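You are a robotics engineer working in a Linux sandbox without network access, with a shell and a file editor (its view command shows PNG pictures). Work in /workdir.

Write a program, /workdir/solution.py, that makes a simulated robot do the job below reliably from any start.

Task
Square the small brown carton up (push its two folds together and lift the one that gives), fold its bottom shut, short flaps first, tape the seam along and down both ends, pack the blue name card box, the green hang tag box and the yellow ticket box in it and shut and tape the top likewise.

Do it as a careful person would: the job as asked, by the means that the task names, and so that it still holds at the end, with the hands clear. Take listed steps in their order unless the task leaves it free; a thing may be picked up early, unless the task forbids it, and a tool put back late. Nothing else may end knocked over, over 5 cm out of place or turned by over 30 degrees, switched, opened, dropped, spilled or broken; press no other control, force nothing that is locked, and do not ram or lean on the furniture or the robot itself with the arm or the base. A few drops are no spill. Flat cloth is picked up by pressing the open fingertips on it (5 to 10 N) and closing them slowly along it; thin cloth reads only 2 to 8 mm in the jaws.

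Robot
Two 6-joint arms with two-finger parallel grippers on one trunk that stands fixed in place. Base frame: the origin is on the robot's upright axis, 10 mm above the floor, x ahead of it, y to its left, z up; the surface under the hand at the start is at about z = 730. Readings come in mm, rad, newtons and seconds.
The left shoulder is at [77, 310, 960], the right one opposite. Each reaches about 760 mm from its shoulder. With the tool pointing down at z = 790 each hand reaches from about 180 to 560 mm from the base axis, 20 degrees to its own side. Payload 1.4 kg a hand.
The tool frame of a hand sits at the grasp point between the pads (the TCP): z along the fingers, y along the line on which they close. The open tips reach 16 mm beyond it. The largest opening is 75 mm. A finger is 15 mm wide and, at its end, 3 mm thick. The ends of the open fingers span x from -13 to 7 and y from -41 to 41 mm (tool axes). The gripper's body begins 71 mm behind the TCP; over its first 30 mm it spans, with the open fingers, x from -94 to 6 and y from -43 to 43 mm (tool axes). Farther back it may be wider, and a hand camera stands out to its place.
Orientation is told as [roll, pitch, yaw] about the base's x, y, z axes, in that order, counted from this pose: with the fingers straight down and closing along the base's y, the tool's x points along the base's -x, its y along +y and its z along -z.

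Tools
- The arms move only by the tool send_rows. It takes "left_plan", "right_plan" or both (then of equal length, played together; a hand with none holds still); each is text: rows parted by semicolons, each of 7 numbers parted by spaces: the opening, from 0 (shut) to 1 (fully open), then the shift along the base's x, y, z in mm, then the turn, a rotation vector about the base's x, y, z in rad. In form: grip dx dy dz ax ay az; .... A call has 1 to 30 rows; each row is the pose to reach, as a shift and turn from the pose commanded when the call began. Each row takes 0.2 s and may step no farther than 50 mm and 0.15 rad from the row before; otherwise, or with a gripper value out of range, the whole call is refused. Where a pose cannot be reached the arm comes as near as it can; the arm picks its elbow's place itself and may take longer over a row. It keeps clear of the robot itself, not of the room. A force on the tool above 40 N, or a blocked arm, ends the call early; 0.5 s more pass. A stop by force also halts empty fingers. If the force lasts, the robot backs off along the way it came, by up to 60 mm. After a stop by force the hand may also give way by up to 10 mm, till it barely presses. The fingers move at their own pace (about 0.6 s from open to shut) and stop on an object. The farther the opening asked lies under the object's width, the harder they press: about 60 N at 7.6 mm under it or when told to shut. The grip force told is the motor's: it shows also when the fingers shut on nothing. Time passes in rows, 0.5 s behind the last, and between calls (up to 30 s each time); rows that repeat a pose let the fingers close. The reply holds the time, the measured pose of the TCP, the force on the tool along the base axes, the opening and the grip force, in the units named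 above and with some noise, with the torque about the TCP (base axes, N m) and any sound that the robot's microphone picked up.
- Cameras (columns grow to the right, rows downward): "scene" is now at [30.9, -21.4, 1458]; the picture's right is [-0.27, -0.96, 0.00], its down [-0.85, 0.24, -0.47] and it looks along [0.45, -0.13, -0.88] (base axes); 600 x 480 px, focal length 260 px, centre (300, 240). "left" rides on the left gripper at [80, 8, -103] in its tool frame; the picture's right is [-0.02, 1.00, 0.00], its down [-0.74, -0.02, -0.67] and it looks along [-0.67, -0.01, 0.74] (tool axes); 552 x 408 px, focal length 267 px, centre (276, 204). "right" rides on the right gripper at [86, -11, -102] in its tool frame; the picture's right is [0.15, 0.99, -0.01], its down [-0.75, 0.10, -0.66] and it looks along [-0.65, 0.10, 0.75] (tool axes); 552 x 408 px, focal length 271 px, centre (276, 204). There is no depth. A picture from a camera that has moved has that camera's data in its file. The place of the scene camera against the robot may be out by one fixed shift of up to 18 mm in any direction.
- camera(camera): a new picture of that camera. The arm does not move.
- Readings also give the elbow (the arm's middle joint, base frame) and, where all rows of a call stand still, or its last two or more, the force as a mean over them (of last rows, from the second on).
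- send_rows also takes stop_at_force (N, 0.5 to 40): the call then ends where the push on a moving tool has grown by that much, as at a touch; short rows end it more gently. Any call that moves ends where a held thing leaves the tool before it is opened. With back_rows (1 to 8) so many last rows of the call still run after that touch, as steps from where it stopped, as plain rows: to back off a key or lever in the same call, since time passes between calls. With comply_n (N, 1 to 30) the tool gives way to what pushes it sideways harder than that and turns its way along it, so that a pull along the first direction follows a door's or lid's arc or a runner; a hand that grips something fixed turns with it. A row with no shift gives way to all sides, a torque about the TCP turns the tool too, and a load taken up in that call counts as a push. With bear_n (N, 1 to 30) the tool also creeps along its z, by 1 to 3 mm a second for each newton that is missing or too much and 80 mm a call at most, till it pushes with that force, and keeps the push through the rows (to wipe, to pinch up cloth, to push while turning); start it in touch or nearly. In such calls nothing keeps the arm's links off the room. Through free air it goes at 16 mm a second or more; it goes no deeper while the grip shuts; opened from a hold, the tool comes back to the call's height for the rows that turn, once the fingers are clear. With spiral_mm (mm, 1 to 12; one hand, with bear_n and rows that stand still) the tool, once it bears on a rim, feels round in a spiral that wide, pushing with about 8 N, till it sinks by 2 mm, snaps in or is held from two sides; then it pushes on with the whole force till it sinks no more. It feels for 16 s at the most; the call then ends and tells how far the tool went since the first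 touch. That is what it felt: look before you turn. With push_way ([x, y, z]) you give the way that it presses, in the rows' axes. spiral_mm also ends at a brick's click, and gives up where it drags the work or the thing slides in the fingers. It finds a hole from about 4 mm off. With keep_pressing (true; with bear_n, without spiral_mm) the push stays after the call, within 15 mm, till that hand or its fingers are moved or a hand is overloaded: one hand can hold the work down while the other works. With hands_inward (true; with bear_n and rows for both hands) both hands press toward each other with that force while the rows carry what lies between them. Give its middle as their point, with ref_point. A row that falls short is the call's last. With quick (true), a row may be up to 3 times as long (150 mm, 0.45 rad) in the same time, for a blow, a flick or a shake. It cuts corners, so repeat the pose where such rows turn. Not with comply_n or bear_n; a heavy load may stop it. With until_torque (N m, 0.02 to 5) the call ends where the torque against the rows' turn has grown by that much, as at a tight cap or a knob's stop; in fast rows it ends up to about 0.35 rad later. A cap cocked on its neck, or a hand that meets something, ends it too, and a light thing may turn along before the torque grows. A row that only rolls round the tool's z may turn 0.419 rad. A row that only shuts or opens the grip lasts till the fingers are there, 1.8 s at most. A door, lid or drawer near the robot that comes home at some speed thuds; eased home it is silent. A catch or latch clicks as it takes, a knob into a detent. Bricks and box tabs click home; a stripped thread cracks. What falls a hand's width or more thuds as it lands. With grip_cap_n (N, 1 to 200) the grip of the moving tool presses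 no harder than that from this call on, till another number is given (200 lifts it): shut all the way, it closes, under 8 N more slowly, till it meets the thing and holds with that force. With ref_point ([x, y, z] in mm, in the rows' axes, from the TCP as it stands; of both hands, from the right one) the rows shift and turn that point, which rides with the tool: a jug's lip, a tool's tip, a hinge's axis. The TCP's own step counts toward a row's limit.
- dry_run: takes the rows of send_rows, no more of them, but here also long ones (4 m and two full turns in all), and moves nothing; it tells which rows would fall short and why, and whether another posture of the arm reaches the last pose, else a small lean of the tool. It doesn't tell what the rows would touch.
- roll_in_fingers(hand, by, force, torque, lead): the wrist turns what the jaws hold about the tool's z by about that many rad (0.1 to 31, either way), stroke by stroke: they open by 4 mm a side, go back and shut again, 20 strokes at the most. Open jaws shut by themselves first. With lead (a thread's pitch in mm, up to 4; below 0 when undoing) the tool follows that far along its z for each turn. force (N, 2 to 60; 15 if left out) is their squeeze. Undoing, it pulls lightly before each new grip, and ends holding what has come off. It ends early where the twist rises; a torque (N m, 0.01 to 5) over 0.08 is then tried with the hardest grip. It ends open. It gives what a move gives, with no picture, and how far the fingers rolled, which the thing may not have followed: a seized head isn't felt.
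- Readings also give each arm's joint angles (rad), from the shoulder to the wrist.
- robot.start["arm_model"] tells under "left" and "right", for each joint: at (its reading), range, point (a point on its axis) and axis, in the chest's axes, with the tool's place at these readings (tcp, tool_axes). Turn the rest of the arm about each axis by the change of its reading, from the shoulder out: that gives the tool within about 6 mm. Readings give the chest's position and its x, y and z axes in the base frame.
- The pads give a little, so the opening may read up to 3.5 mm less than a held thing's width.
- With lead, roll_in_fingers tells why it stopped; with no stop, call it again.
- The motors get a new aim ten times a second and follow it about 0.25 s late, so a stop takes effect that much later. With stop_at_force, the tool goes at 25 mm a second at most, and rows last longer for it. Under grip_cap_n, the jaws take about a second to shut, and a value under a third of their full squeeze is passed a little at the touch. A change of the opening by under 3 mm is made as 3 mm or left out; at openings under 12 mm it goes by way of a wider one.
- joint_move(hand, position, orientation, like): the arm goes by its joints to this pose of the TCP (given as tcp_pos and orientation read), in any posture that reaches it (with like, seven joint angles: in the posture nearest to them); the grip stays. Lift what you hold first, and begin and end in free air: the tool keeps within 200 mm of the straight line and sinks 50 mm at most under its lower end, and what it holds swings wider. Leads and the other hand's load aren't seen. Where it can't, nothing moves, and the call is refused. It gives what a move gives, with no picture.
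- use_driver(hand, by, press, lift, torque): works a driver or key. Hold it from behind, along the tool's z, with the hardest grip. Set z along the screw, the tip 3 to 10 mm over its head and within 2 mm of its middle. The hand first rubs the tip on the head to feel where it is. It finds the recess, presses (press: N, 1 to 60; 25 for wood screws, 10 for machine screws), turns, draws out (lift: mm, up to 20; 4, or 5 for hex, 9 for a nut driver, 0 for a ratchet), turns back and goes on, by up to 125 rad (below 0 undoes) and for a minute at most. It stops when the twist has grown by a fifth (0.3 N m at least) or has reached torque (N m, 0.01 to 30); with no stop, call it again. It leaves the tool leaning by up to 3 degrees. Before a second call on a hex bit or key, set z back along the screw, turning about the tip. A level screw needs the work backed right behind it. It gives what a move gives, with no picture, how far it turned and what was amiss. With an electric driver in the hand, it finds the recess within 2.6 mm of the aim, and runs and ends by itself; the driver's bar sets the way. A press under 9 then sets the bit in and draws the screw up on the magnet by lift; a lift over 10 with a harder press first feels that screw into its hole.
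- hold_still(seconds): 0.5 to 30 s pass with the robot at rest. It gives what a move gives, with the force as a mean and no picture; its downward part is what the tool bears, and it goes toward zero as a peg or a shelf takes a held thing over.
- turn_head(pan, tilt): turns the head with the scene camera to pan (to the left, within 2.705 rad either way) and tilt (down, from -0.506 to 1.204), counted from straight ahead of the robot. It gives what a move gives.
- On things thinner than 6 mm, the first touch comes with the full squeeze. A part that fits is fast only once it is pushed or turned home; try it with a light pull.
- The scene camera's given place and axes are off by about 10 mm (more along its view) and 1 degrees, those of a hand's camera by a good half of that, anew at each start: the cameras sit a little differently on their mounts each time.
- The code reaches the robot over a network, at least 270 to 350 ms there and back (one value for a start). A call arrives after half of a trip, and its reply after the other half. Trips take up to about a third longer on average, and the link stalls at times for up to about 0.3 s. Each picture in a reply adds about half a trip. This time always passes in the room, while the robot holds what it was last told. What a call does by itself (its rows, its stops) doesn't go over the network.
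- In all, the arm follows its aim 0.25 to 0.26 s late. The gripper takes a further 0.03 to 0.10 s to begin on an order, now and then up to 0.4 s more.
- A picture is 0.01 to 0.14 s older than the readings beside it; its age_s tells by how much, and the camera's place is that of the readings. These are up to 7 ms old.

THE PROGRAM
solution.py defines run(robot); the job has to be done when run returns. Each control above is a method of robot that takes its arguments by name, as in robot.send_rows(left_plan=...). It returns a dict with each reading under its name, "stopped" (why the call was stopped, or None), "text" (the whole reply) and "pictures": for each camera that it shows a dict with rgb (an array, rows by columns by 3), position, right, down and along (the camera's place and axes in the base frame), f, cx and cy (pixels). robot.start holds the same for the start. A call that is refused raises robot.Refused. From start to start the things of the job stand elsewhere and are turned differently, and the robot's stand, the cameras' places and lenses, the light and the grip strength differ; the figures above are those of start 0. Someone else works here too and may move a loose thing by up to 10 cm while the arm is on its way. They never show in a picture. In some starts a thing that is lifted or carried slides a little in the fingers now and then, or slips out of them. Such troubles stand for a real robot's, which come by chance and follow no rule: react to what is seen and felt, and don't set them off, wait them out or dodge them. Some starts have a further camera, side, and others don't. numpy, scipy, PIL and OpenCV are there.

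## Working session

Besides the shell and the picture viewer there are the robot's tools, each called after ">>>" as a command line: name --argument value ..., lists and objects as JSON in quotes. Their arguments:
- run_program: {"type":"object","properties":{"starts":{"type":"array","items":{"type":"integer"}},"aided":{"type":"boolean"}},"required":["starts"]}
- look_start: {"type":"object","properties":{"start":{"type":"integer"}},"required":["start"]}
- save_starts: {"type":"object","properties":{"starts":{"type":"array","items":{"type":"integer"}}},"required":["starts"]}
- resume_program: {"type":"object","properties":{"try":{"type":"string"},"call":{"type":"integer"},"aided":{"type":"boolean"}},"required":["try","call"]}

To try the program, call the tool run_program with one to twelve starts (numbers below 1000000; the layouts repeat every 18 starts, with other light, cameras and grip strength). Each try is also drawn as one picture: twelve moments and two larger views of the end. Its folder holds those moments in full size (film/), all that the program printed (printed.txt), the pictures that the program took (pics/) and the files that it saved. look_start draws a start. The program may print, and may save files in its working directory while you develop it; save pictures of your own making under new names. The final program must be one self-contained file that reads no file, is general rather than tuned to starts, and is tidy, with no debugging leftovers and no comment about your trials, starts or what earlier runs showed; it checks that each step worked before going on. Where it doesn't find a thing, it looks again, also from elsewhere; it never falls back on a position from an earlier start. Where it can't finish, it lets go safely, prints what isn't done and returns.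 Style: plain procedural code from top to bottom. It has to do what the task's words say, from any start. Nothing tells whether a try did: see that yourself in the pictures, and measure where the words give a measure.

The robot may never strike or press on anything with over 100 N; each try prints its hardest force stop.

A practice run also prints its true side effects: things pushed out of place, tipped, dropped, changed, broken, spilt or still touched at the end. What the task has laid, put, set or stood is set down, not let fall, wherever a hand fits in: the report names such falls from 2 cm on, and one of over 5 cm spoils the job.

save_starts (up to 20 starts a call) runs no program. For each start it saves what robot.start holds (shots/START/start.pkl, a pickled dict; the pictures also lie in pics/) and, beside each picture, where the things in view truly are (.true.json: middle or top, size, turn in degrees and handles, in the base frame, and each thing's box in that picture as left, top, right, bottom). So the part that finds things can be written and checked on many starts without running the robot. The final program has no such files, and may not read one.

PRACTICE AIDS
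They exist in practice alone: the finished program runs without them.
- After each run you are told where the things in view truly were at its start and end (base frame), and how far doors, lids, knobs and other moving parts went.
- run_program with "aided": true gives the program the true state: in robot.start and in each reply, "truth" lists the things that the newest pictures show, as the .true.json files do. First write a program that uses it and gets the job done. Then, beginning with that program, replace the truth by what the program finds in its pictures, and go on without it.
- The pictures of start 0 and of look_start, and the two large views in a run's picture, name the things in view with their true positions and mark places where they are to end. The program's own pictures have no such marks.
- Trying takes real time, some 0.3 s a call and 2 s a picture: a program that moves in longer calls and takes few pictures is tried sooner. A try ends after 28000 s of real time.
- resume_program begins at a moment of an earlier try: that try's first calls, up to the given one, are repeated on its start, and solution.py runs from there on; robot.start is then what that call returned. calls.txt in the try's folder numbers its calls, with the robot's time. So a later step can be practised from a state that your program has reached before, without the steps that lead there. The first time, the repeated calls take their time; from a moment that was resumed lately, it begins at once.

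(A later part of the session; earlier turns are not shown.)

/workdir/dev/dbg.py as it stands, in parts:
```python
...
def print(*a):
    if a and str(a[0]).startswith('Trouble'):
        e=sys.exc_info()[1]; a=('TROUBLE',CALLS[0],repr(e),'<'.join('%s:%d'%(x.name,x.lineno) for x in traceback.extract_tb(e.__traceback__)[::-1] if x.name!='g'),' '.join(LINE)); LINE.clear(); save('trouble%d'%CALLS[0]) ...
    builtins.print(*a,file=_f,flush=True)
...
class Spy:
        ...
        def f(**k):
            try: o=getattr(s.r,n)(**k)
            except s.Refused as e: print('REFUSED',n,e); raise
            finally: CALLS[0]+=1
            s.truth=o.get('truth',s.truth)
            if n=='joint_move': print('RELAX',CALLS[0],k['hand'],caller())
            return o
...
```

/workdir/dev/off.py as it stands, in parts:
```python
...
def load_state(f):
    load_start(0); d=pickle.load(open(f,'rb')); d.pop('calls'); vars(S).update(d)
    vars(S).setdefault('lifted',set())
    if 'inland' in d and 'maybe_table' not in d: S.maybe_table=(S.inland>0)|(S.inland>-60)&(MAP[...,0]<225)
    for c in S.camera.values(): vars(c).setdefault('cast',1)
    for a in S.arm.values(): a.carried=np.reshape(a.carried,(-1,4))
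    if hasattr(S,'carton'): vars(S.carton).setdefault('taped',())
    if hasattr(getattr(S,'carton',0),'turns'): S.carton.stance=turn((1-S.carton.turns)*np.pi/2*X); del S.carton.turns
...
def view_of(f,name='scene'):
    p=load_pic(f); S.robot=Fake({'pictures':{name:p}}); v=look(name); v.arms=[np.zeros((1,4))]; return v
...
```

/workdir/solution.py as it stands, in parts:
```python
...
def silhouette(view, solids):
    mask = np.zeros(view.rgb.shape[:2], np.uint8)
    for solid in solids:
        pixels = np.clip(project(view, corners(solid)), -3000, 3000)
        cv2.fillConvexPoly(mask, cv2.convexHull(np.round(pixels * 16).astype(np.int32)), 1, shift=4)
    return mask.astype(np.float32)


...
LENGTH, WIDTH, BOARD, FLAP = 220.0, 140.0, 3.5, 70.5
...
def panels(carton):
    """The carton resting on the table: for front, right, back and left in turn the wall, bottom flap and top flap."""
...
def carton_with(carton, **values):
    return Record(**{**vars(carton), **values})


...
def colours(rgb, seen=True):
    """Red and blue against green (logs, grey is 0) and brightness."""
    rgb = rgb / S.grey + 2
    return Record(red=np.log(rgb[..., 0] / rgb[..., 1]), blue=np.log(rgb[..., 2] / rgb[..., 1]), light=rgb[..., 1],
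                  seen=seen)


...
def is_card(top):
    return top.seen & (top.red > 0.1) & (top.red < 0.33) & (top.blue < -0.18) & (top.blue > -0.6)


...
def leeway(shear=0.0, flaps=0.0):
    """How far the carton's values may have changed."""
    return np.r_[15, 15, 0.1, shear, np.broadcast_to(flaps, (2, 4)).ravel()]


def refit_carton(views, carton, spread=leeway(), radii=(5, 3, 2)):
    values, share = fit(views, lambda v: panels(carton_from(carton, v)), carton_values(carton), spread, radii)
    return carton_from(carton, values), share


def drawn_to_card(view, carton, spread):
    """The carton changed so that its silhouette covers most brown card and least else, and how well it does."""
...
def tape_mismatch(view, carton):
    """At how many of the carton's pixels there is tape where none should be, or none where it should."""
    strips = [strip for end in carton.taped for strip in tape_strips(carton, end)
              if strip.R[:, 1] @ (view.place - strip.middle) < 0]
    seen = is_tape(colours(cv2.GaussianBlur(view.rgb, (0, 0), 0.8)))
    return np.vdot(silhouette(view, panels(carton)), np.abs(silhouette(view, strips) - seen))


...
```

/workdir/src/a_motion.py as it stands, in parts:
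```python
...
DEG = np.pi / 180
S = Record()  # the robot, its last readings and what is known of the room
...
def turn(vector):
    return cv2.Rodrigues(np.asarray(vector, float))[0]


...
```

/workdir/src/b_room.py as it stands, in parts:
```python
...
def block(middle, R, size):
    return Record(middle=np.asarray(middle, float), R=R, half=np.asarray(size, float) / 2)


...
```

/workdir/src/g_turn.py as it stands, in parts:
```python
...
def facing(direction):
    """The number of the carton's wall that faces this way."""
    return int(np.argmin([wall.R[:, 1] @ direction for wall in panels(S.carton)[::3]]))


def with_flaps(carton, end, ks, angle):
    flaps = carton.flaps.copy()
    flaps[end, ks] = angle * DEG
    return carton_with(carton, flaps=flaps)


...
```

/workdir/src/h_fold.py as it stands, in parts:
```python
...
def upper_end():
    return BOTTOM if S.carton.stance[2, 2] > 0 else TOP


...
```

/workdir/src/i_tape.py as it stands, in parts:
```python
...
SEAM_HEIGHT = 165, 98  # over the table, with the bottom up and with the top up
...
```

```bash
cd /workdir && sed -n 1,330p src/c_sight.py
```

```text
# ---------------------------------------------------------------- fitting outlines to pictures

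CORNERS = np.array([[a, b, c] for a in (-1, 1) for b in (-1, 1) for c in (-1, 1)], float)
TIP_CORNER = TIP + [3, 0, 0]
EDGES = [(axis, np.insert([a, b], axis, 0.0)) for axis in range(3) for a in (-1.0, 1.0) for b in (-1.0, 1.0)]


def corners(solid):
    return solid.middle + (CORNERS * solid.half) @ solid.R.T


def in_sight(view, points, margin=6):
    """Which points lie in the picture and are not hidden by the robot."""
    pixels = project(view, points)
    rays = points - view.place
    length = np.linalg.norm(rays, axis=-1)
    seen = (rays @ view.axes[:, 2] > 40) & (pixels > 3).all(-1) & (pixels < np.array(view.rgb.shape[1::-1]) - 4).all(-1)
    for ball in np.vstack(view.arms):
        d = ball[:3] - view.place
        if d @ d > 75 ** 2:
            along = rays @ d / length
            seen &= (along < 0) | (along > length + ball[3]) | (d @ d - along ** 2 > (ball[3] + margin) ** 2)
    if view.place[2] > 880:
        seen &= view.place[0] + rays[..., 0] * np.minimum(1, (view.place[2] - 870) / np.maximum(-rays[..., 2], 1)) > 168
    return seen


def silhouette(view, solids):
    mask = np.zeros(view.rgb.shape[:2], np.uint8)
    for solid in solids:
        pixels = np.clip(project(view, corners(solid)), -3000, 3000)
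        cv2.fillConvexPoly(mask, cv2.convexHull(np.round(pixels * 16).astype(np.int32)), 1, shift=4)
    return mask.astype(np.float32)


def outline(view, solids, spacing=6):
    """Points on the visible outline of the solids: solid's number, place in its axes, pixel, outward normal."""
    number, local, normals = [], [], []
    for i, solid in enumerate(solids):
        eye = (view.place - solid.middle) @ solid.R
        for axis, signs in EDGES:
            if np.sum(signs * eye > solid.half) == 1 and solid.half[axis] > 6:
                count = max(2, int(2 * solid.half[axis] / spacing))
                points = signs + np.outer(np.linspace(-1, 1, count + 2)[1:-1], np.eye(3)[axis])
                out = cross(np.eye(3)[axis], signs * solid.half - eye)
                out = (solid.R @ out * np.sign(out @ signs)) @ view.axes
                number += [i] * count
                local += list(points)
                normals += [unit(out[:2])] * count
    number, local, normals = np.array(number), np.array(local), np.array(normals)
    points = placed(solids, number, local)
    pixels = project(view, points)
    beside = sample(silhouette(view, solids), pixels[:, None] + normals[:, None] * np.array([[2], [3.5], [6]]))
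    keep = (beside.max(1) < 0.5) & in_sight(view, points)
    return number[keep], local[keep], pixels[keep], normals[keep]


def placed(solids, number, local):
    middle, R, half = (np.array([getattr(solid, key) for solid in solids])[number] for key in ("middle", "R", "half"))
    return middle + np.einsum("nij,nj->ni", R, local * half)


def warmth(view):
    """High on brown card; about zero on the table and on anything grey."""
    if not hasattr(view, "warmth"):
        rgb = cv2.GaussianBlur(view.rgb, (0, 0), 0.7) + 12
        view.warmth = np.log(rgb[..., 0] / rgb[..., 2]) * 0.75 + np.log(rgb[..., 0] / rgb[..., 1]) * 0.25
    return view.warmth


def match_outline(view, solids, radius, signal):
    """For each outline point, the place nearby where the signal falls most steeply outward."""
    number, local, pixels, normals = outline(view, solids)
    if not len(number):
        return Record(number=number, local=local, pixels=pixels, normals=normals, expected=0)
    steps = np.arange(-radius - 3, radius + 3.1, 0.5)
    line = pixels[:, None] + normals[:, None] * steps[:, None]
    tangent = normals[:, None, ::-1] * [1, -1]
    profile = np.mean([sample(signal(view), line + k * tangent) for k in (-1.5, 0, 1.5)], 0)
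    fall = -ndimage.gaussian_filter1d(profile, 2, axis=1, order=1)[:, 5:-5] * 7
    steps = steps[5:-5]
    best = 1 + (fall * (1 - 0.4 * (steps / radius) ** 2))[:, 1:-1].argmax(1)
    a, b, c = (fall[np.arange(len(best)), best + k] for k in (-1, 0, 1))
    good = (b > 0.12) & (b >= a) & (b >= c)
    found = pixels + normals * (steps[best] + 0.25 * (c - a) / np.maximum(2 * b - a - c, 1e-6))[:, None]
    return Record(number=number[good], local=local[good], pixels=found[good], normals=normals[good],
                  expected=len(number))


def fit(views, model, start, spread, radii, signal=warmth):
    """Parameters, near the start, at which model(parameters) has the outline that the views show.

    Also gives the share of the outline that is found where the model has it."""
    start, spread = np.array(start, float), np.array(spread, float)

    def misses(z):
        solids = model(start + z * spread)
        return np.concatenate([np.sum((project(view, placed(solids, m.number, m.local)) - m.pixels) * m.normals, 1)
                               for view, m in zip(views, matches)])

    z = np.zeros(len(start))
    for radius in radii:
        solids = model(start + z * spread)
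        matches = [match_outline(view, solids, radius, signal) for view in views]
        miss = misses(z)
        slope = np.column_stack([(misses(z + 0.01 * e) - miss) / 0.01 for e in np.eye(len(z))])
        change = np.zeros(len(z))
        for scale in np.linspace(radius, max(0.5, radius / 5), 6):
            weight = 1 / (1 + ((miss + slope @ change) / scale) ** 2) / (1.5 + scale) ** 2
            change = -np.linalg.solve(slope.T * weight @ slope + np.eye(len(z)), slope.T @ (weight * miss) + z)
        z = z + change
    return start + z * spread, np.sum(np.abs(misses(z)) < 1.5) / max(1, sum(m.expected for m in matches))


# ---------------------------------------------------------------- the carton's shape
# Carton axes: x along the long walls, y from the front wall to the back wall, z toward the bottom flaps.

LENGTH, WIDTH, BOARD, FLAP = 220.0, 140.0, 3.5, 70.5
LONG_HALF, SHORT_HALF = 45.5, 42.0  # half the height of a long wall, of a short wall
FLAT = 2 * DEG
BOTTOM, TOP = 0, 1
LYING, BOTTOM_UP, ON_END, TOP_UP = turn(np.pi / 2 * X), np.eye(3), turn(np.pi / 2 * Y), turn(np.pi * Y)


def carton_axes(carton):
    return turn(carton.yaw * Z) @ carton.stance


def panels(carton):
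    """The carton resting on the table: for front, right, back and left in turn the wall, bottom flap and top flap."""
    a, b = LENGTH / 2 * X, WIDTH / 2 * heading(carton.shear)
    hinges = [-a - b, a - b, a + b, b - a, -a - b]
    parts = []
    for k in range(4):
        along, middle = unit(hinges[k + 1] - hinges[k]), (hinges[k] + hinges[k + 1]) / 2
        inward = cross(Z, along)
        middle = middle - BOARD / 2 * inward
        length, half = (WIDTH, SHORT_HALF) if k % 2 else (LENGTH, LONG_HALF)
        parts.append((middle, np.column_stack([along, inward, Z]), [length, BOARD, 2 * half]))
        for end, up in ((BOTTOM, Z), (TOP, -Z)):
            out = np.cos(carton.flaps[end, k]) * up + np.sin(carton.flaps[end, k]) * inward
            parts.append((middle + half * up + FLAP / 2 * out, np.column_stack([along, cross(out, along), out]),
                          [length - 5, BOARD, FLAP]))
    R = carton_axes(carton)
    solids = [block(R @ middle, R @ axes, size) for middle, axes, size in parts]
    bearing_parts = solids if abs(R[2, 2]) > 0.1 else solids[::3]
    origin = np.r_[carton.place[:2], S.table - min(corners(solid)[:, 2].min() for solid in bearing_parts)]
    return [block(origin + solid.middle, solid.R, 2 * solid.half) for solid in solids]


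def tape_strips(carton, end):
    """The tape along one seam and down both short walls, as thin solids with y pointing into the carton."""
    walls = panels(carton)[::3]
    along, out = walls[0].R[:, 0], walls[0].R[:, 2] * (1 if end == BOTTOM else -1)
    seam = block((walls[0].middle + walls[2].middle) / 2 + (LONG_HALF + BOARD) * out,
                 np.column_stack([along, -out, cross(out, along)]), [LENGTH, 0, TAPE_WIDTH])
    return [seam] + [block(wall.middle + 22 * out - BOARD / 2 * wall.R[:, 1], wall.R, [TAPE_WIDTH, 0, 48])
                     for wall in walls[1::2]]


def carton_with(carton, **values):
    return Record(**{**vars(carton), **values})


def keep_carton(carton):
    S.carton, S.things["carton"] = carton, panels(carton)


# ---------------------------------------------------------------- finding things on the table

CELL = 3.0
MAP = np.stack(np.meshgrid(np.arange(110, 960, CELL), np.arange(-900, 620, CELL), indexing="ij"), -1)


def colours(rgb, seen=True):
    """Red and blue against green (logs, grey is 0) and brightness."""
    rgb = rgb / S.grey + 2
    return Record(red=np.log(rgb[..., 0] / rgb[..., 1]), blue=np.log(rgb[..., 2] / rgb[..., 1]), light=rgb[..., 1],
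                  seen=seen)


def top_view(view, height):
    """The picture laid out on a level plane."""
    points = np.dstack([MAP, np.full(MAP.shape[:2], height)])
    return colours(sample(view.rgb, project(view, points)), in_sight(view, points, 4))


def inland(points):
    """How far these points lie inside the table's edge."""
    cells = np.clip(np.round((points[..., :2] - MAP[0, 0]) / CELL).astype(int), 0, np.array(MAP.shape[:2]) - 1)
    return S.inland[cells[..., 0], cells[..., 1]]


def best_place(layers, yaws, allowed=True):
    """Where a pattern fits best. layers: pairs of a map and a function that gives the pattern's weight at (x, y)."""
    best = -np.inf, None, None
    reach = max(size for _, _, size in layers)
    x, y = np.meshgrid(*[CELL * np.arange(-int(reach / CELL), int(reach / CELL) + 1)] * 2, indexing="ij")
    for yaw in yaws:
        u, v = np.cos(yaw) * x + np.sin(yaw) * y, np.cos(yaw) * y - np.sin(yaw) * x
        score = 0
        for image, pattern, _ in layers:
            weight = pattern(u, v).astype(np.float32)
            score = score + cv2.filter2D(image.astype(np.float32), -1, weight / weight.sum(),
                                         borderType=cv2.BORDER_CONSTANT) / len(layers)
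        score = np.where(allowed, score, -9)
        cell = np.unravel_index(score.argmax(), score.shape)
        if score[cell] > best[0]:
            best = score[cell], np.r_[MAP[cell], 0], yaw
    return best


def patch(x0, x1, y0, y1):
    return lambda x, y: (x > x0) & (x < x1) & (y > y0) & (y < y1)


def is_table(top):
    return top.seen & (top.red < -0.08) & (top.red > -0.33) & (top.blue < -0.02) & (top.blue > -0.33)


def is_card(top):
    return top.seen & (top.red > 0.1) & (top.red < 0.33) & (top.blue < -0.18) & (top.blue > -0.6)


def is_tape(top):
    return top.seen & (top.red > 0.26) & (top.red < 0.55) & (top.blue < -0.52)


def find_table(view):
    """Takes grey from the robot's base plate, then finds the table's top and the leaflet that stands on it."""
    plate = np.array([[[x, y, 866] for x in (90, 110, 130) for y in (-130, -90, 60, 100)]], float)
    S.grey = np.median(sample(view.rgb, project(view, plate))[0], 0)
    S.grey /= S.grey[1]
    top = top_view(view, S.table)
    parts, count = ndimage.label(ndimage.binary_opening(is_table(top), iterations=3))
    if not count:
        raise Failed("the table is not seen")
    sizes = np.bincount(parts.ravel())[1:]
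    green = np.isin(parts, 1 + np.flatnonzero(sizes > 0.08 * sizes.max()))
    hull = cv2.convexHull(np.argwhere(green)[:, ::-1].astype(np.int32))
    inside = cv2.fillConvexPoly(np.zeros(green.shape, np.uint8), hull, 1)
    S.inland = CELL * ndimage.distance_transform_edt(inside)
    S.maybe_table = ndimage.binary_dilation(inside, iterations=24, mask=ndimage.binary_dilation(~top.seen, iterations=3))
    paper = top.seen & (top.red > -0.06) & (S.inland > 0)
    white = paper & (top.red < 0.09) & (np.abs(top.blue) < 0.14) & (top.light > 0.85 * np.median(top.light[green]))
    score, foot, yaw = best_place([(white, patch(0, 22, -210, 210), 250),
                                   (-1.0 * white, patch(-25, 0, -210, 210), 250),
                                   (paper - 1.0 * is_table(top), patch(0, 110, -210, 210), 250)],
                                  np.arange(-40, 41, 2) * DEG, MAP[..., 0] > 450)
    if score < 0.25:
        raise Failed("the leaflet is not seen")
    R = turn(yaw * Z)
    slant = R @ turn(LEAFLET_LEAN * Y)
    foot[2] = S.table
    S.things["leaflet"] = [block(foot + slant @ [10, 0, 145], slant, [30, 440, 290]),
                           block(foot + R @ [145, 0, 130], R, [100, 440, 260])]


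LEAFLET_LEAN = 20 * DEG


def find_flat_carton(view):
    """The flat carton's place, and its turn but for half a circle."""
    top = top_view(view, S.table + 9)
    score, middle, yaw = best_place([(is_card(top) - 1.0 * is_table(top), patch(-180, 180, -116, 116), 220)],
                                    np.arange(-180, 0, 3) * DEG, S.inland > 30)
    if score < 0.45:
        return None
    return Record(place=middle, yaw=yaw, shear=FLAT, flaps=np.zeros((2, 4)), stance=LYING, taped=())


def carton_values(carton):
    return np.r_[carton.place[:2], carton.yaw, carton.shear, carton.flaps.ravel()]


def carton_from(carton, v):
    return carton_with(carton, place=np.r_[v[:2], 0], yaw=v[2], shear=np.clip(v[3], FLAT, 135 * DEG),
                       flaps=v[4:].reshape(2, 4))


def leeway(shear=0.0, flaps=0.0):
    """How far the carton's values may have changed."""
    return np.r_[15, 15, 0.1, shear, np.broadcast_to(flaps, (2, 4)).ravel()]


def refit_carton(views, carton, spread=leeway(), radii=(5, 3, 2)):
    values, share = fit(views, lambda v: panels(carton_from(carton, v)), carton_values(carton), spread, radii)
    return carton_from(carton, values), share


def drawn_to_card(view, carton, spread):
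    """The carton changed so that its silhouette covers most brown card and least else, and how well it does."""
    picture = colours(cv2.GaussianBlur(view.rgb, (0, 0), 0.8))
    card = (2.0 * (is_card(picture) | is_tape(picture)) - 1).astype(np.float32)
    for reach in (70, 15):
        shape = silhouette(view, panels(carton))
        x, y, w, h = cv2.boundingRect(shape.astype(np.uint8))
        window = np.pad(card, reach, constant_values=-1)[y:y + h + 2 * reach, x:x + w + 2 * reach]
        best = cv2.minMaxLoc(cv2.matchTemplate(window, shape[y:y + h, x:x + w], cv2.TM_CCORR))[3]
        middle = np.mean([solid.middle for solid in panels(carton)], 0)
        slope = project(view, middle + [X, Y]) - project(view, middle)
        carton = carton_with(carton, place=carton.place + np.r_[np.linalg.solve(slope.T, np.array(best) - reach), 0])
    values, score = carton_values(carton), np.vdot(silhouette(view, panels(carton)), card)
    for size in (2, 1, 1, 1, 0.5, 0.5, 0.5, 0.25, 0.25, 0.25):
        for step in np.diag(size * spread)[spread > 0]:
            for trial in (values + step, values - step):
                covered = np.vdot(silhouette(view, panels(carton_from(carton, trial))), card)
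                if covered > score:
                    values, score = trial, covered
    return carton_from(carton, values), score


def tape_mismatch(view, carton):
    """At how many of the carton's pixels there is tape where none should be, or none where it should."""
    strips = [strip for end in carton.taped for strip in tape_strips(carton, end)
              if strip.R[:, 1] @ (view.place - strip.middle) < 0]
    seen = is_tape(colours(cv2.GaussianBlur(view.rgb, (0, 0), 0.8)))
    return np.vdot(silhouette(view, panels(carton)), np.abs(silhouette(view, strips) - seen))


def slot_darkness(views, carton):
    """How dark the slots between the upper layer's flaps are, where this turn of the flat carton has them."""
    along = heading(carton.yaw)
    rows = np.array([[carton.place + (S.table + 12) * Z + x * along + y * cross(Z, along) for x in np.arange(-56, -23, 2)]
                     for y in (-105, -90, -75, -60, 60, 75, 90, 105)])
    dips = []
    for view in views:
        light = sample(view.rgb[..., 0], project(view, rows))[in_sight(view, rows).all(1)]
        dips += list(1 - light.min(1) / np.median(light, 1))
```

```bash
cd /workdir && python3 - <<'P'
import cv2,numpy as np
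ims=[cv2.imread(f) for f in ['runs/100_start90/see_492_c.png','runs/100_start90/see_510_c.png','runs/100_start103/see_566_c.png','runs/100_start103/see_582_c.png']]
h=min(i.shape[0] for i in ims); w=min(i.shape[1] for i in ims)
cv2.imwrite('dev/m1.png',np.vstack([np.hstack([i[:h,:w] for i in ims[:2]]),np.hstack([i[:h,:w] for i in ims[2:]])]))
P
ls runs/100_start90/pics | sed -n 1,400p | grep -v json | tr '\n' ' ' | cut -c1-1500; sed -n 505,513p runs/100_start90/calls.txt | cut -c1-150
python3 - <<'P'
import sys; sys.path.insert(0,'/workdir/dev')
exec(open('/workdir/dev/off.py').read())
for r in ('100_start90/state_trouble550','100_start103/state_trouble623'):
    load_state('/workdir/runs/'+r+'.pkl'); print(S.carton.flaps/DEG, S.carton.place, S.table)
P
```

```text
000_left.png 000_right.png 000_scene.png 005_scene.png 008_left.png 010_left.png 013_left.png 015_left.png 018_left.png 020_left.png 023_left.png 029_right.png 031_right.png 034_right.png 037_right.png 039_right.png 042_right.png 044_right.png 047_scene.png 048_scene.png 049_scene.png 052_right.png 057_left.png 059_left.png 073_scene.png 077_left.png 079_left.png 091_scene.png 092_scene.png 096_scene.png 103_scene.png 106_scene.png 120_scene.png 130_scene.png 133_scene.png 142_scene.png 145_scene.png 162_scene.png 167_scene.png 169_scene.png 178_scene.png 180_scene.png 189_scene.png 191_scene.png 200_scene.png 203_scene.png 211_scene.png 215_scene.png 217_right.png 219_right.png 232_right.png 235_right.png 246_scene.png 253_scene.png 341_scene.png 342_scene.png 345_left.png 348_left.png 355_scene.png 364_scene.png 367_scene.png 375_scene.png 378_scene.png 387_scene.png 389_left.png 391_left.png 394_left.png 396_left.png 398_left.png 405_scene.png 413_left.png 415_left.png 418_left.png 420_left.png 423_left.png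 430_scene.png 439_left.png 441_left.png 444_left.png 446_left.png 448_left.png 461_left.png 463_left.png 470_scene.png 477_left.png 479_left.png 482_left.png 485_scene.png 497_scene.png 502_scene.png 504_scene.png 512_scene.png 514_scene.png 522_scene.png 524_scene.png 532_scene.png 535_scene.png 546_scene.png 550_scene.png 552_scene.png 558_scene.png 560_scene.png 566_scene.png 568_scene.png 574_scene.png 576_scene.png 582_scene.png 584_scene.png 590_scene.png 591_scen
505 1294.1 s send_rows
506 1294.5 s camera
507 1298.0 s send_rows
508 1305.0 s send_rows
509 1310.8 s send_rows
510 1311.2 s camera
511 1318.5 s send_rows
512 1318.8 s camera
513 1321.0 s send_rows
[[90.01 87.88 90.51 88.01]
 [49.   88.    0.   88.  ]] [429.91  51.99   0.  ] 734.3580049757306
[[90. 88. 90. 88.]
 [49. 88.  0. 88.]] [445.43  33.53   0.  ] 744.7827663738213
```

View /workdir/dev/m1.png

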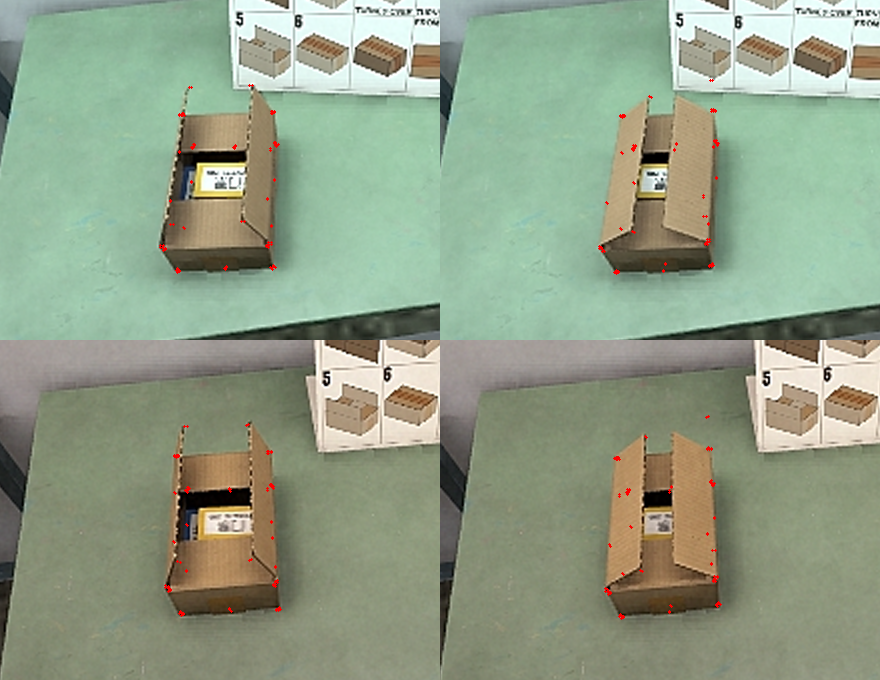

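```bash
cd /workdir && cat > dev/s33.py <<'P'
import sys,re,os
exec(open('/workdir/dev/off.py').read())
def scene_after(d,call):
    # pictures are numbered by their own count: take by order of camera calls
    calls=[l.split() for l in open(d+'/calls.txt')]
    n=sum(1 for c in calls if c[-1]=='camera' and int(c[0])<=call)
    pics=sorted(f for f in glob.glob(d+'/pics/*.png') if not os.path.basename(f).startswith('000'))
    pics.sort(key=lambda f:int(os.path.basename(f).split('_')[0]))
    return pics[n-1]
if __name__=='__main__':
  for d in sorted(glob.glob('/workdir/runs/099_*')+glob.glob('/workdir/runs/100_*')):
    L=open(d+'/out.txt').read().split('\n'); step=0
    for i,l in enumerate(L):
        if l.startswith('STEP'): step=int(l.split()[1])
        if step in(6,13) and l.startswith('## ') and L[i+1].startswith('SEE'):
            m=re.match(r'SEE (\d+) \w+ \[(-?\d+) (-?\d+)\] yaw (-?\d+)',L[i+1]); call,x,y,yaw=map(int,m.groups())
            load_state(d+'/state_%02d.pkl'%step); f=scene_after(d,call); v=view_of(f)
            T={t['name']:t for t in json.load(open(f[:-4]+'.true.json'))['things']} if os.path.exists(f[:-4]+'.true.json') else {}
            c=carton_with(S.carton,place=np.array([x,y,0.]),yaw=yaw*DEG)
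            sp=leeway(shear=0.03); o=[]
            for pair in product((49,24,0),repeat=2):
                g=with_flaps(c,upper_end(),[0,2],np.array(pair)); g,cov=drawn_to_card(v,g,sp); g,sh=refit_carton([v],g,sp)
                o.append((pair,cov,sh,tape_mismatch(v,g)))
            print(d[-11:],step,os.path.basename(f),' '.join('%d/%d:%.0f,%.2f'%(*p,cv,sh) for p,cv,sh,tm in o))
P
python3 dev/s33.py
```

```text
099_start73 6 207_scene.png 49/49:4481,0.57 49/24:4362,0.56 49/0:3905,0.47 24/49:4293,0.55 24/24:4184,0.53 24/0:3713,0.44 0/49:4128,0.46 0/24:4041,0.41 0/0:3531,0.35
099_start73 13 589_scene.png 49/49:3320,0.73 49/24:3257,0.62 49/0:3253,0.61 24/49:3295,0.64 24/24:3236,0.63 24/0:3205,0.55 0/49:2878,0.43 0/24:2803,0.53 0/0:2802,0.44
099_start74 6 237_scene.png 49/49:6523,0.61 49/24:6332,0.54 49/0:5653,0.39 24/49:6198,0.55 24/24:6037,0.49 24/0:5249,0.40 0/49:6012,0.48 0/24:5865,0.40 0/0:5110,0.32
099_start74 13 558_scene.png 49/49:4473,0.61 49/24:4397,0.63 49/0:4432,0.58 24/49:4482,0.48 24/24:4375,0.48 24/0:4402,0.55 0/49:3607,0.26 0/24:3577,0.25 0/0:3679,0.15
099_start75 6 262_scene.png 49/49:5685,0.56 49/24:5537,0.53 49/0:4945,0.45 24/49:5428,0.54 24/24:5271,0.50 24/0:4675,0.39 0/49:5247,0.48 0/24:5111,0.42 0/0:4482,0.32
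099_start75 13 592_scene.png 49/49:3986,0.73 49/24:3901,0.71 49/0:3922,0.64 24/49:3937,0.67 24/24:3887,0.59 24/0:3869,0.57 0/49:3394,0.33 0/24:3320,0.28 0/0:3361,0.45
099_start76 6 232_scene.png 49/49:6122,0.69 49/24:5964,0.61 49/0:5225,0.41 24/49:5796,0.61 24/24:5658,0.61 24/0:4953,0.39 0/49:5619,0.55 0/24:5459,0.48 0/0:4703,0.37
099_start76 13 594_scene.png 49/49:4169,0.67 49/24:4085,0.68 49/0:4079,0.67 24/49:4171,0.59 24/24:4082,0.65 24/0:4113,0.62 0/49:3295,0.29 0/24:3234,0.23 0/0:3317,0.17
099_start77 6 273_scene.png 49/49:4082,0.64 49/24:3962,0.59 49/0:3464,0.46 24/49:3851,0.68 24/24:3792,0.53 24/0:3285,0.42 0/49:3743,0.55 0/24:3640,0.52 0/0:3126,0.38
099_start81 6 345_scene.png 49/49:5448,0.62 49/24:5297,0.52 49/0:4731,0.38 24/49:5176,0.57 24/24:5012,0.46 24/0:4513,0.36 0/49:4932,0.48 0/24:4767,0.45 0/0:4270,0.32
099_start82 6 236_scene.png 49/49:4458,0.64 49/24:4313,0.58 49/0:3852,0.43 24/49:4318,0.59 24/24:4198,0.56 24/0:3714,0.42 0/49:4072,0.54 0/24:3951,0.52 0/0:3457,0.39
099_start82 13 551_scene.png 49/49:3007,0.73 49/24:2952,0.66 49/0:2978,0.69 24/49:3024,0.59 24/24:2962,0.54 24/0:2986,0.58 0/49:2623,0.46 0/24:2573,0.44 0/0:2611,0.40
099_start82 13 568_scene.png 49/49:3047,0.67 49/24:2988,0.65 49/0:3014,0.69 24/49:3068,0.50 24/24:2997,0.61 24/0:3033,0.56 0/49:2681,0.39 0/24:2613,0.44 0/0:2657,0.42
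099_start83 6 295_scene.png 49/49:3959,0.58 49/24:3884,0.56 49/0:3431,0.41 24/49:3767,0.49 24/24:3692,0.52 24/0:3233,0.35 0/49:3684,0.50 0/24:3601,0.48 0/0:3122,0.36
099_start85 6 215_scene.png 49/49:3597,0.60 49/24:3512,0.61 49/0:3123,0.38 24/49:3440,0.60 24/24:3363,0.54 24/0:2953,0.44 0/49:3327,0.50 0/24:3264,0.46 0/0:2817,0.37
099_start86 6 300_scene.png 49/49:5265,0.48 49/24:5137,0.51 49/0:4535,0.35 24/49:5147,0.46 24/24:4979,0.48 24/0:4429,0.34 0/49:4882,0.31 0/24:4667,0.41 0/0:4194,0.22
099_start87 6 231_scene.png 49/49:5664,0.69 49/24:5534,0.58 49/0:4886,0.43 24/49:5392,0.63 24/24:5254,0.56 24/0:4611,0.42 0/49:5242,0.53 0/24:5133,0.48 0/0:4460,0.39
099_start88 6 233_scene.png 49/49:4432,0.61 49/24:4367,0.58 49/0:3826,0.53 24/49:4225,0.61 24/24:4131,0.58 24/0:3604,0.47 0/49:4063,0.49 0/24:3996,0.46 0/0:3433,0.43
099_start88 13 619_scene.png 49/49:3160,0.72 49/24:3075,0.67 49/0:3132,0.63 24/49:3092,0.63 24/24:3043,0.59 24/0:3071,0.61 0/49:2693,0.55 0/24:2631,0.50 0/0:2655,0.49
00_start101 6 256_scene.png 49/49:4051,0.56 49/24:3934,0.58 49/0:3520,0.44 24/49:3831,0.57 24/24:3739,0.52 24/0:3362,0.37 0/49:3702,0.52 0/24:3600,0.46 0/0:3152,0.32
00_start101 13 586_scene.png 49/49:2848,0.69 49/24:2788,0.66 49/0:2859,0.68 24/49:2820,0.61 24/24:2771,0.63 24/0:2825,0.57 0/49:2463,0.49 0/24:2381,0.52 0/0:2430,0.48
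00_start102 6 247_scene.png 49/49:4652,0.64 49/24:4522,0.51 49/0:4060,0.29 24/49:4356,0.62 24/24:4259,0.56 24/0:3790,0.36 0/49:4245,0.50 0/24:4120,0.33 0/0:3629,0.19
00_start102 13 564_scene.png 49/49:3229,0.67 49/24:3194,0.53 49/0:3255,0.61 24/49:3233,0.53 24/24:3142,0.62 24/0:3204,0.54 0/49:2736,0.57 0/24:2749,0.29 0/0:2803,0.32
00_start103 6 289_scene.png 49/49:4570,0.63 49/24:4458,0.43 49/0:3985,0.37 24/49:4351,0.64 24/24:4249,0.48 24/0:3792,0.32 0/49:4183,0.51 0/24:4077,0.47 0/0:3624,0.36
00_start103 13 615_scene.png 49/49:2904,0.65 49/24:2835,0.66 49/0:2870,0.69 24/49:2868,0.48 24/24:2834,0.43 24/0:2814,0.53 0/49:2471,0.35 0/24:2405,0.39 0/0:2408,0.46
00_start104 6 228_scene.png 49/49:4976,0.67 49/24:4784,0.57 49/0:4410,0.33 24/49:4750,0.60 24/24:4602,0.52 24/0:4252,0.32 0/49:4535,0.40 0/24:4372,0.41 0/0:3947,0.31
00_start104 13 612_scene.png 49/49:3361,0.59 49/24:3321,0.59 49/0:3372,0.59 24/49:3357,0.61 24/24:3305,0.61 24/0:3337,0.58 0/49:2968,0.51 0/24:2926,0.45 0/0:2868,0.38
00_start105 6 243_scene.png 49/49:4020,0.46 49/24:3945,0.52 49/0:3490,0.37 24/49:3823,0.44 24/24:3771,0.45 24/0:3280,0.38 0/49:3739,0.50 0/24:3675,0.46 0/0:3176,0.35
00_start105 13 580_scene.png 49/49:2551,0.66 49/24:2531,0.52 49/0:2556,0.64 24/49:2574,0.58 24/24:2550,0.54 24/0:2581,0.52 0/49:2199,0.50 0/24:2150,0.41 0/0:2215,0.46
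00_start106 6 264_scene.png 49/49:6143,0.65 49/24:6001,0.64 49/0:5235,0.47 24/49:5854,0.61 24/24:5728,0.60 24/0:4977,0.47 0/49:5670,0.56 0/24:5570,0.54 0/0:4827,0.43
00_start106 13 590_scene.png 49/49:4447,0.66 49/24:4321,0.73 49/0:4435,0.62 24/49:4419,0.69 24/24:4341,0.61 24/0:4391,0.67 0/49:3803,0.55 0/24:3738,0.51 0/0:3784,0.46
100_start90 6 215_scene.png 49/49:4208,0.65 49/24:4128,0.56 49/0:3639,0.44 24/49:3984,0.52 24/24:3886,0.59 24/0:3404,0.38 0/49:3888,0.55 0/24:3797,0.52 0/0:3286,0.38
100_start90 13 550_scene.png 49/49:3050,0.73 49/24:3043,0.66 49/0:3050,0.68 24/49:3047,0.66 24/24:3044,0.60 24/0:3065,0.65 0/49:2613,0.33 0/24:2605,0.37 0/0:2650,0.27
100_start95 6 273_scene.png 49/49:3663,0.63 49/24:3561,0.57 49/0:3200,0.47 24/49:3503,0.60 24/24:3391,0.53 24/0:3049,0.41 0/49:3371,0.57 0/24:3274,0.45 0/0:2884,0.40
100_start95 13 611_scene.png 49/49:2593,0.73 49/24:2536,0.65 49/0:2597,0.60 24/49:2561,0.70 24/24:2514,0.62 24/0:2537,0.60 0/49:2228,0.59 0/24:2181,0.54 0/0:2211,0.55
100_start96 6 235_scene.png 49/49:5406,0.62 49/24:5288,0.57 49/0:4671,0.42 24/49:5172,0.54 24/24:5026,0.49 24/0:4434,0.35 0/49:5011,0.52 0/24:4882,0.51 0/0:4257,0.31
100_start96 13 573_scene.png 49/49:3833,0.58 49/24:3735,0.48 49/0:3768,0.53 24/49:3830,0.58 24/24:3738,0.44 24/0:3748,0.56 0/49:3114,0.27 0/24:3054,0.20 0/0:3123,0.21
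100_start97 6 327_scene.png 49/49:4147,0.67 49/24:4069,0.58 49/0:3637,0.38 24/49:3955,0.65 24/24:3830,0.56 24/0:3480,0.34 0/49:3803,0.53 0/24:3717,0.43 0/0:3272,0.28
100_start97 13 805_scene.png 49/49:2993,0.68 49/24:2939,0.64 49/0:2967,0.61 24/49:2972,0.69 24/24:2917,0.65 24/0:2962,0.58 0/49:2597,0.49 0/24:2550,0.45 0/0:2560,0.53
100_start99 6 241_scene.png 49/49:5181,0.65 49/24:5072,0.58 49/0:4457,0.49 24/49:4933,0.53 24/24:4859,0.52 24/0:4276,0.40 0/49:4808,0.51 0/24:4677,0.45 0/0:4078,0.37
100_start99 13 648_scene.png 49/49:3953,0.62 49/24:3898,0.57 49/0:3941,0.60 24/49:3950,0.60 24/24:3868,0.60 24/0:3884,0.59 0/49:3426,0.48 0/24:3356,0.44 0/0:3362,0.47
```

```bash
cd /workdir; grep -n "def with_flaps" -A8 src/*.py; cat > dev/s34.py <<'P'
import sys,re,os
sys.argv=sys.argv[:1]; __name__='x'
exec(open('/workdir/dev/s33.py').read())
ims=[]; bad=0; n=0
for d in sorted(glob.glob('/workdir/runs/099_*')+glob.glob('/workdir/runs/100_*')+glob.glob('/workdir/runs/095_*')):
    L=open(d+'/out.txt').read().split('\n'); step=0; out=[]
    for i,l in enumerate(L):
        if l.startswith('STEP'): step=int(l.split()[1]); cnt=0
        if step in(6,13) and l.startswith('SEE') and cnt<4:
            cnt+=1
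            m=re.match(r'SEE (\d+) \w+ \[(-?\d+) (-?\d+)\] yaw (-?\d+)',l); call,x,y,yaw=map(int,m.groups())
            load_state(d+'/state_%02d.pkl'%step); f=scene_after(d,call); v=view_of(f)
            c=carton_with(S.carton,place=np.array([x,y,0.]),yaw=yaw*DEG); S.carton=c
            pic=colours(cv2.GaussianBlur(v.rgb,(0,0),0.8)); card=is_card(pic)
            whole=silhouette(v,panels(c))>0
            lit=card&(pic.light>0.5*np.percentile(pic.light[whole&card],75))
            gap=silhouette(v,[block(c.place+(S.table+SEAM_HEIGHT[upper_end()])*Z,turn(c.yaw*Z),[LENGTH-2*FLAP-16,WIDTH,0])])
            res=[]
            for k in (facing(Y),facing(-Y)):
                sc=[np.vdot(gap*silhouette(v,[panels(with_flaps(c,upper_end(),[k],a))[3*k+1+upper_end()]]),2.0*lit-1) for a in range(0,91,4)]
                res.append(4*int(np.argmax(sc)))
            out.append('%s%d/%d'%({'B':'b','#':'P','C':'c'}.get(L[i-1][0],'?'),*res))
        if l.startswith('STEP 13'): out.append('  ||')
    print(d[-8:],' '.join(out))
P
python3 dev/s34.py
```

```text
src/g_turn.py:12:def with_flaps(carton, end, ks, angle):
src/g_turn.py-13-    flaps = carton.flaps.copy()
src/g_turn.py-14-    flaps[end, ks] = angle * DEG
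src/g_turn.py-15-    return carton_with(carton, flaps=flaps)
src/g_turn.py-16-
src/g_turn.py-17-
src/g_turn.py-18-def stands_at(spot, within=1.0):
src/g_turn.py-19-    return (np.linalg.norm(S.carton.place - spot.place) < 22 * within
src/g_turn.py-20-            and abs(wrap(S.carton.yaw - spot.yaw, np.pi)) < 7 * DEG * within)
_start54 ?20/0 ?20/20 ?20/20 ?48/48
_start55 ?20/0 ?20/20 ?20/20 ?48/48
_start60 ?16/8 ?16/20 ?20/20 ?48/48   || ?28/0 ?32/20 ?28/16 ?48/48
_start63 ?24/0 ?20/20 ?16/20 ?44/48
_start64 
_start65 ?24/0 ?28/20 ?20/20 ?48/48
_start66 ?28/0 ?24/20 ?20/20 ?48/44   || ?24/0 ?24/20 ?20/20 ?48/44
_start67 
_start68 ?24/0 ?24/20 ?20/20 ?48/48
_start69 ?24/0 ?20/20 ?20/20 ?44/48
_start70 ?24/0 ?24/20 ?20/20 ?44/48   || ?24/0 ?24/20 ?20/20 ?48/48
_start71 ?24/0 ?24/20 ?20/20 ?44/48   || ?20/0 ?24/20 ?0/20 ?48/48
_start73 c24/0 b24/20 b20/20 P48/48   || c20/0 b24/20 b20/20 P48/48
_start74 c24/0 b24/20 b20/20 P44/48   || c28/0 b28/20 b24/20 P44/48
_start75 c24/0 b24/20 b20/20 P44/48   || c20/0 b24/20 b20/20 P48/44
_start76 c24/0 b24/20 b20/20 P44/48   || c28/0 b32/20 b32/16 P48/48
_start77 c24/0 b24/20 b20/20 P48/48
_start81 c24/0 b20/20 b20/20 P48/48
_start82 c24/0 b24/24 b20/20 P44/48   || c20/0 b20/20 b20/20 P44/48
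_start83 c24/0 b24/20 b20/20 P48/48
_start85 c24/0 b20/20 b20/20 P48/48
_start86 c36/0 b32/20 b28/20 P56/60
_start87 c24/0 b24/20 b20/20 P48/48
_start88 c24/0 b28/20 b20/20 P44/48   || c20/0 b20/20 b20/20 P48/48
start101 c24/0 b20/20 b20/16 P48/48   || c20/0 b20/20 b20/20 P48/48
start102 c24/0 b20/20 b20/20 P48/48   || c20/0 b20/0 b20/20 P48/48
start103 c24/0 b20/20 b20/16 P44/44   || c20/0 b20/16 b20/20 P48/44
start104 c20/0 b20/20 b20/20 P48/48   || c20/0 b20/0 b16/20 P44/48
start105 c24/0 b24/20 b20/20 P48/44   || c24/0 b20/20 b20/20 P48/48
start106 c24/0 b24/20 b16/20 P44/44   || c20/0 b24/20 b20/20 P48/48
start107 
_start90 c24/0 b24/20 b20/20 P44/48   || c24/0 b24/20 b0/20 P48/48
_start95 c20/0 b20/20 b20/20 P44/48   || c24/0 b20/20 b20/20 P48/48
_start96 c20/0 b20/20 b20/20 P48/48   || c28/0 b32/16 b28/16 P48/48
_start97 c24/0 b20/20 b20/20 P48/48   || c20/0 b20/20 b20/20 P52/48
_start99 c24/0 b24/20 b20/20 P44/48   || c20/0 b20/20 b16/24 P48/48
```

```bash
cd /workdir && cat src/g_turn.py; grep -A30 "STEP 3" runs/100_start107/out.txt | cut -c1-220 | head -50
```

```text
# ---------------------------------------------------------------- standing the carton up and turning it over

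FLAP_GRIP, CRADLING_FORCE, OFF_MIDDLE = 25, 7, 50


def facing(direction):
    """The number of the carton's wall that faces this way."""
    return int(np.argmin([wall.R[:, 1] @ direction for wall in panels(S.carton)[::3]]))


def with_flaps(carton, end, ks, angle):
    flaps = carton.flaps.copy()
    flaps[end, ks] = angle * DEG
    return carton_with(carton, flaps=flaps)


def stands_at(spot, within=1.0):
    return (np.linalg.norm(S.carton.place - spot.place) < 22 * within
            and abs(wrap(S.carton.yaw - spot.yaw, np.pi)) < 7 * DEG * within)


def pinch(flap, inward, slant):
    """A hand holding a flap by its faces, the fingers slanting along it."""
    out, inward = flap.R[:, 2], inward * flap.R[:, 0]
    return aim(flap.middle + 14 * out - 15 * inward + 4 * Z,
               tool_axes(np.sin(slant * DEG) * inward - np.cos(slant * DEG) * out, -inward), point=NONE)


def holds_flap(hand):
    return S.now[hand + "_width"] > 1.5


def ways_to_carry(spot, stance, tips):
    """Each way to stand the carton at the spot by one flap: the hand, the carton's stages and the hand's goals."""
    carton, end = S.carton, BOTTOM if stance[2, 2] > 0 else TOP
    tipping = turn_vector(stance @ carton.stance.T)
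    least = wrap(spot.yaw - carton.yaw - np.pi / 4, np.pi) + np.pi / 4
    hands = HANDS[::-1] if np.allclose(carton.stance, LYING) else HANDS
    far_first = sorted((0, 2), key=lambda k: panels(carton)[3 * k].R[:, 1] @ [1, 0.5, 0])
    for swing, hand, k in product((least, least - np.pi), hands, [facing(Z)] if tips else far_first):
        stages = [with_flaps(carton_with(carton, place=carton.place + part * (spot.place - carton.place),
                                         yaw=carton.yaw + part * swing, stance=turn(part * tipping) @ carton.stance),
                             end, k, np.interp(part, [0, 0.4, 1], [-24, 0, 6]) if tips else carton.flaps[end, k] / DEG)
                  for part in np.linspace(0, 1, 9)]
        flaps = [panels(stage)[3 * k + 1 + end] for stage in stages]
        inward = np.sign(flaps[0].R[:, 0] @ [0.5, -SIDE[hand], 0])
        for way, slant in product((inward, -inward), (35, 25, 15, 45)):
            path = [pinch(flap, way, slant) for flap in flaps]
            before = changed(path[0], (48 if slant < 40 else 60) * flaps[0].R[:, 2] - 14 * tips * Z, opening=50 + 25 * tips)
            yield hand, stages, [before, *path]


def carry_carton(spot, stance):
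    """Takes the carton by a flap and stands it at the spot with that flap up."""
    carton, solids = S.carton, obstacles("carton")
    tips = not np.allclose(carton.stance, stance)
    hand, stages, (before, *path) = max(ways_to_carry(spot, stance, tips),
                                        key=lambda way: min(12, ease(way[0], way[2], solids)))
    travel(**{hand: before})
    check_carton()
    settle(hand, within=3)
    move(10, **{hand: changed(path[0], -14 * tips * Z, opening=before.opening)})
    move(options=dict(grip_cap_n=FLAP_GRIP),
         **{hand: [changed(path[0], -down * tips * Z) for down in (12, 9, 6, 3, 0, 0, 0)]})
    carried = (holds_flap(hand)
               and move(20 if tips else 12, **{hand: [changed(goal, (25 if tips else 6) * Z) for goal in path[1:]]})
               and move(8, **{hand: changed(path[-1], -4 * Z)}))
    loose = open_fingers(hand, 40 if carried else OPEN)
    move(15, **{hand: changed(loose, -60 * loose.R[:, 2] if carried else loose.R @ before.R.T @ (before.place - path[0].place))})
    guesses = [carton_with(carton, place=stage.place, yaw=stage.yaw, stance=landed)
               for stage in (stages[-1:] if carried else stages[::-4]) for landed in (stance, carton.stance)[:1 + tips]]
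    keep_carton(guesses[0])
    locate_carton([*guesses, carton], shear=0.15 if np.allclose(carton.stance, LYING) else 0.04)


def cradling(hand, spot, first, part, up=0, gap=0, force=0):
    """A fingertip on a long wall of the carton at this spot, when that has been tipped by a part of a right angle."""
    ahead, tipped = heading((1 - part) * wrap(spot.yaw, np.pi)), part * np.pi / 2
    wrist = (first + np.interp(part, [0.35, 1], [0, 55])) * DEG
    inward, toe = SIDE[hand] * cross(ahead, Z), np.cos(wrist) * ahead - np.sin(wrist) * Z
    height = (LENGTH / 2 + BOARD + OFF_MIDDLE) * np.sin(tipped) + 110 * np.cos(tipped) + up
    return aim(spot.place - OFF_MIDDLE * (1 - part) * ahead + (S.table + height) * Z - (WIDTH / 2 + BOARD + gap) * inward,
               tool_axes(inward + 0.3 * toe, toe), push=force * (inward + 0.05 * Z))


def tipping_margin(spot, first):
    return min(reach_margin(hand, [cradling(hand, spot, first, part, gap=30) for part in (0, 1)]) for hand in HANDS)


def tip_on_end():
    """Two fingertips lift the near half of the carton by its long walls, so that it swings onto its far end."""
    carton, end = S.carton, carton_with(S.carton, yaw=0.0, stance=ON_END)
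    first = max(range(30, 71, 5), key=partial(tipping_margin, carton))

    def go(step, *stages):
        move(step, **{hand: [cradling(hand, carton, first, *stage) for stage in stages] for hand in HANDS})

    travel(**{hand: cradling(hand, carton, first, 0, 20, 30) for hand in HANDS})
    check_carton()
    go(10, (0, 0, 14))
    settle(*HANDS, within=3)
    go(4, (0, 0, 0), (0, 0, 0, CRADLING_FORCE))
    go(8, *((part, np.interp(part, [0.2, 0.6], [0, 14]), 0, CRADLING_FORCE) for part in np.linspace(0.1, 1, 10)))
    go(5, (1, -6, 0, CRADLING_FORCE), (1, -6, 0), (1, 0, 30))
    keep_carton(end)
    locate_carton([end, carton, carton_with(end, stance=TOP_UP)], shear=0.03)


def bring_carton(spot, stance, within=1.0):
    """Gets the carton, however it stands now, to stand at the spot with the wanted end up."""
    for attempt in range(8):
        if np.allclose(S.carton.stance, stance) and stands_at(spot, within + attempt / 8):
            return
        if S.carton.stance[2, 2] * stance[2, 2] > -0.5:
            carry_carton(spot, stance)
        elif np.allclose(stance, BOTTOM_UP):
            break
        elif stands_at(S.taping[BOTTOM], 2):
            tip_on_end()
        else:
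            raise Failed("the carton stands where it cannot be turned over")
    raise Failed("the carton does not come to stand as it should")
STEP 3 squaring the carton up call 110 t 274.1 cpu 28
RAISE_FOLD 110
GIVES 126 True 0.65 0.40 span 348.4 z [-3 47] C[419 -61 738] y-100 t0 sh=18
SEE 134 LYING [421 -100] yaw -100 sh 81 0.59  | C[415 -83 738] y-100 t0 sh=82
STEP 4 standing it bottom up call 134 t 342.4 cpu 30
CARRY_CARTON 134
SEE 145 BOTTOM_UP [420 8] yaw -89 sh 81 0.62  | C[340 25 853] y-88 t90 sh=82
STEP 5 folding the short bottom flaps call 145 t 376.9 cpu 31
## 172 pushed False [-1 4 7][1 1 -9] [4 3 28][5 -6 -24] C[342 63 862] y-84 t89 bt=2 fb=-2 ft=-3 rb=-8 sh=80
TROUBLE 182 Failed('the carton is not found') locate_carton:1289<fold_short_flaps:1846<carry_out:2391 
TROUBLE 194 Failed('the carton is not found') locate_carton:1289<look_afresh:2377<carry_out:2390 
TROUBLE 206 Failed('the carton is not found') locate_carton:1289<look_afresh:2377<carry_out:2390 
TROUBLE 218 Failed('the carton is not found') locate_carton:1289<look_afresh:2377<carry_out:2390 
FAILED 219 Failed('folding the short bottom flaps') steps:2485<main:2576<run:2495
## 222 crash  C[261 -415 853] y-127 t90 lb=-11 sh=85
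```

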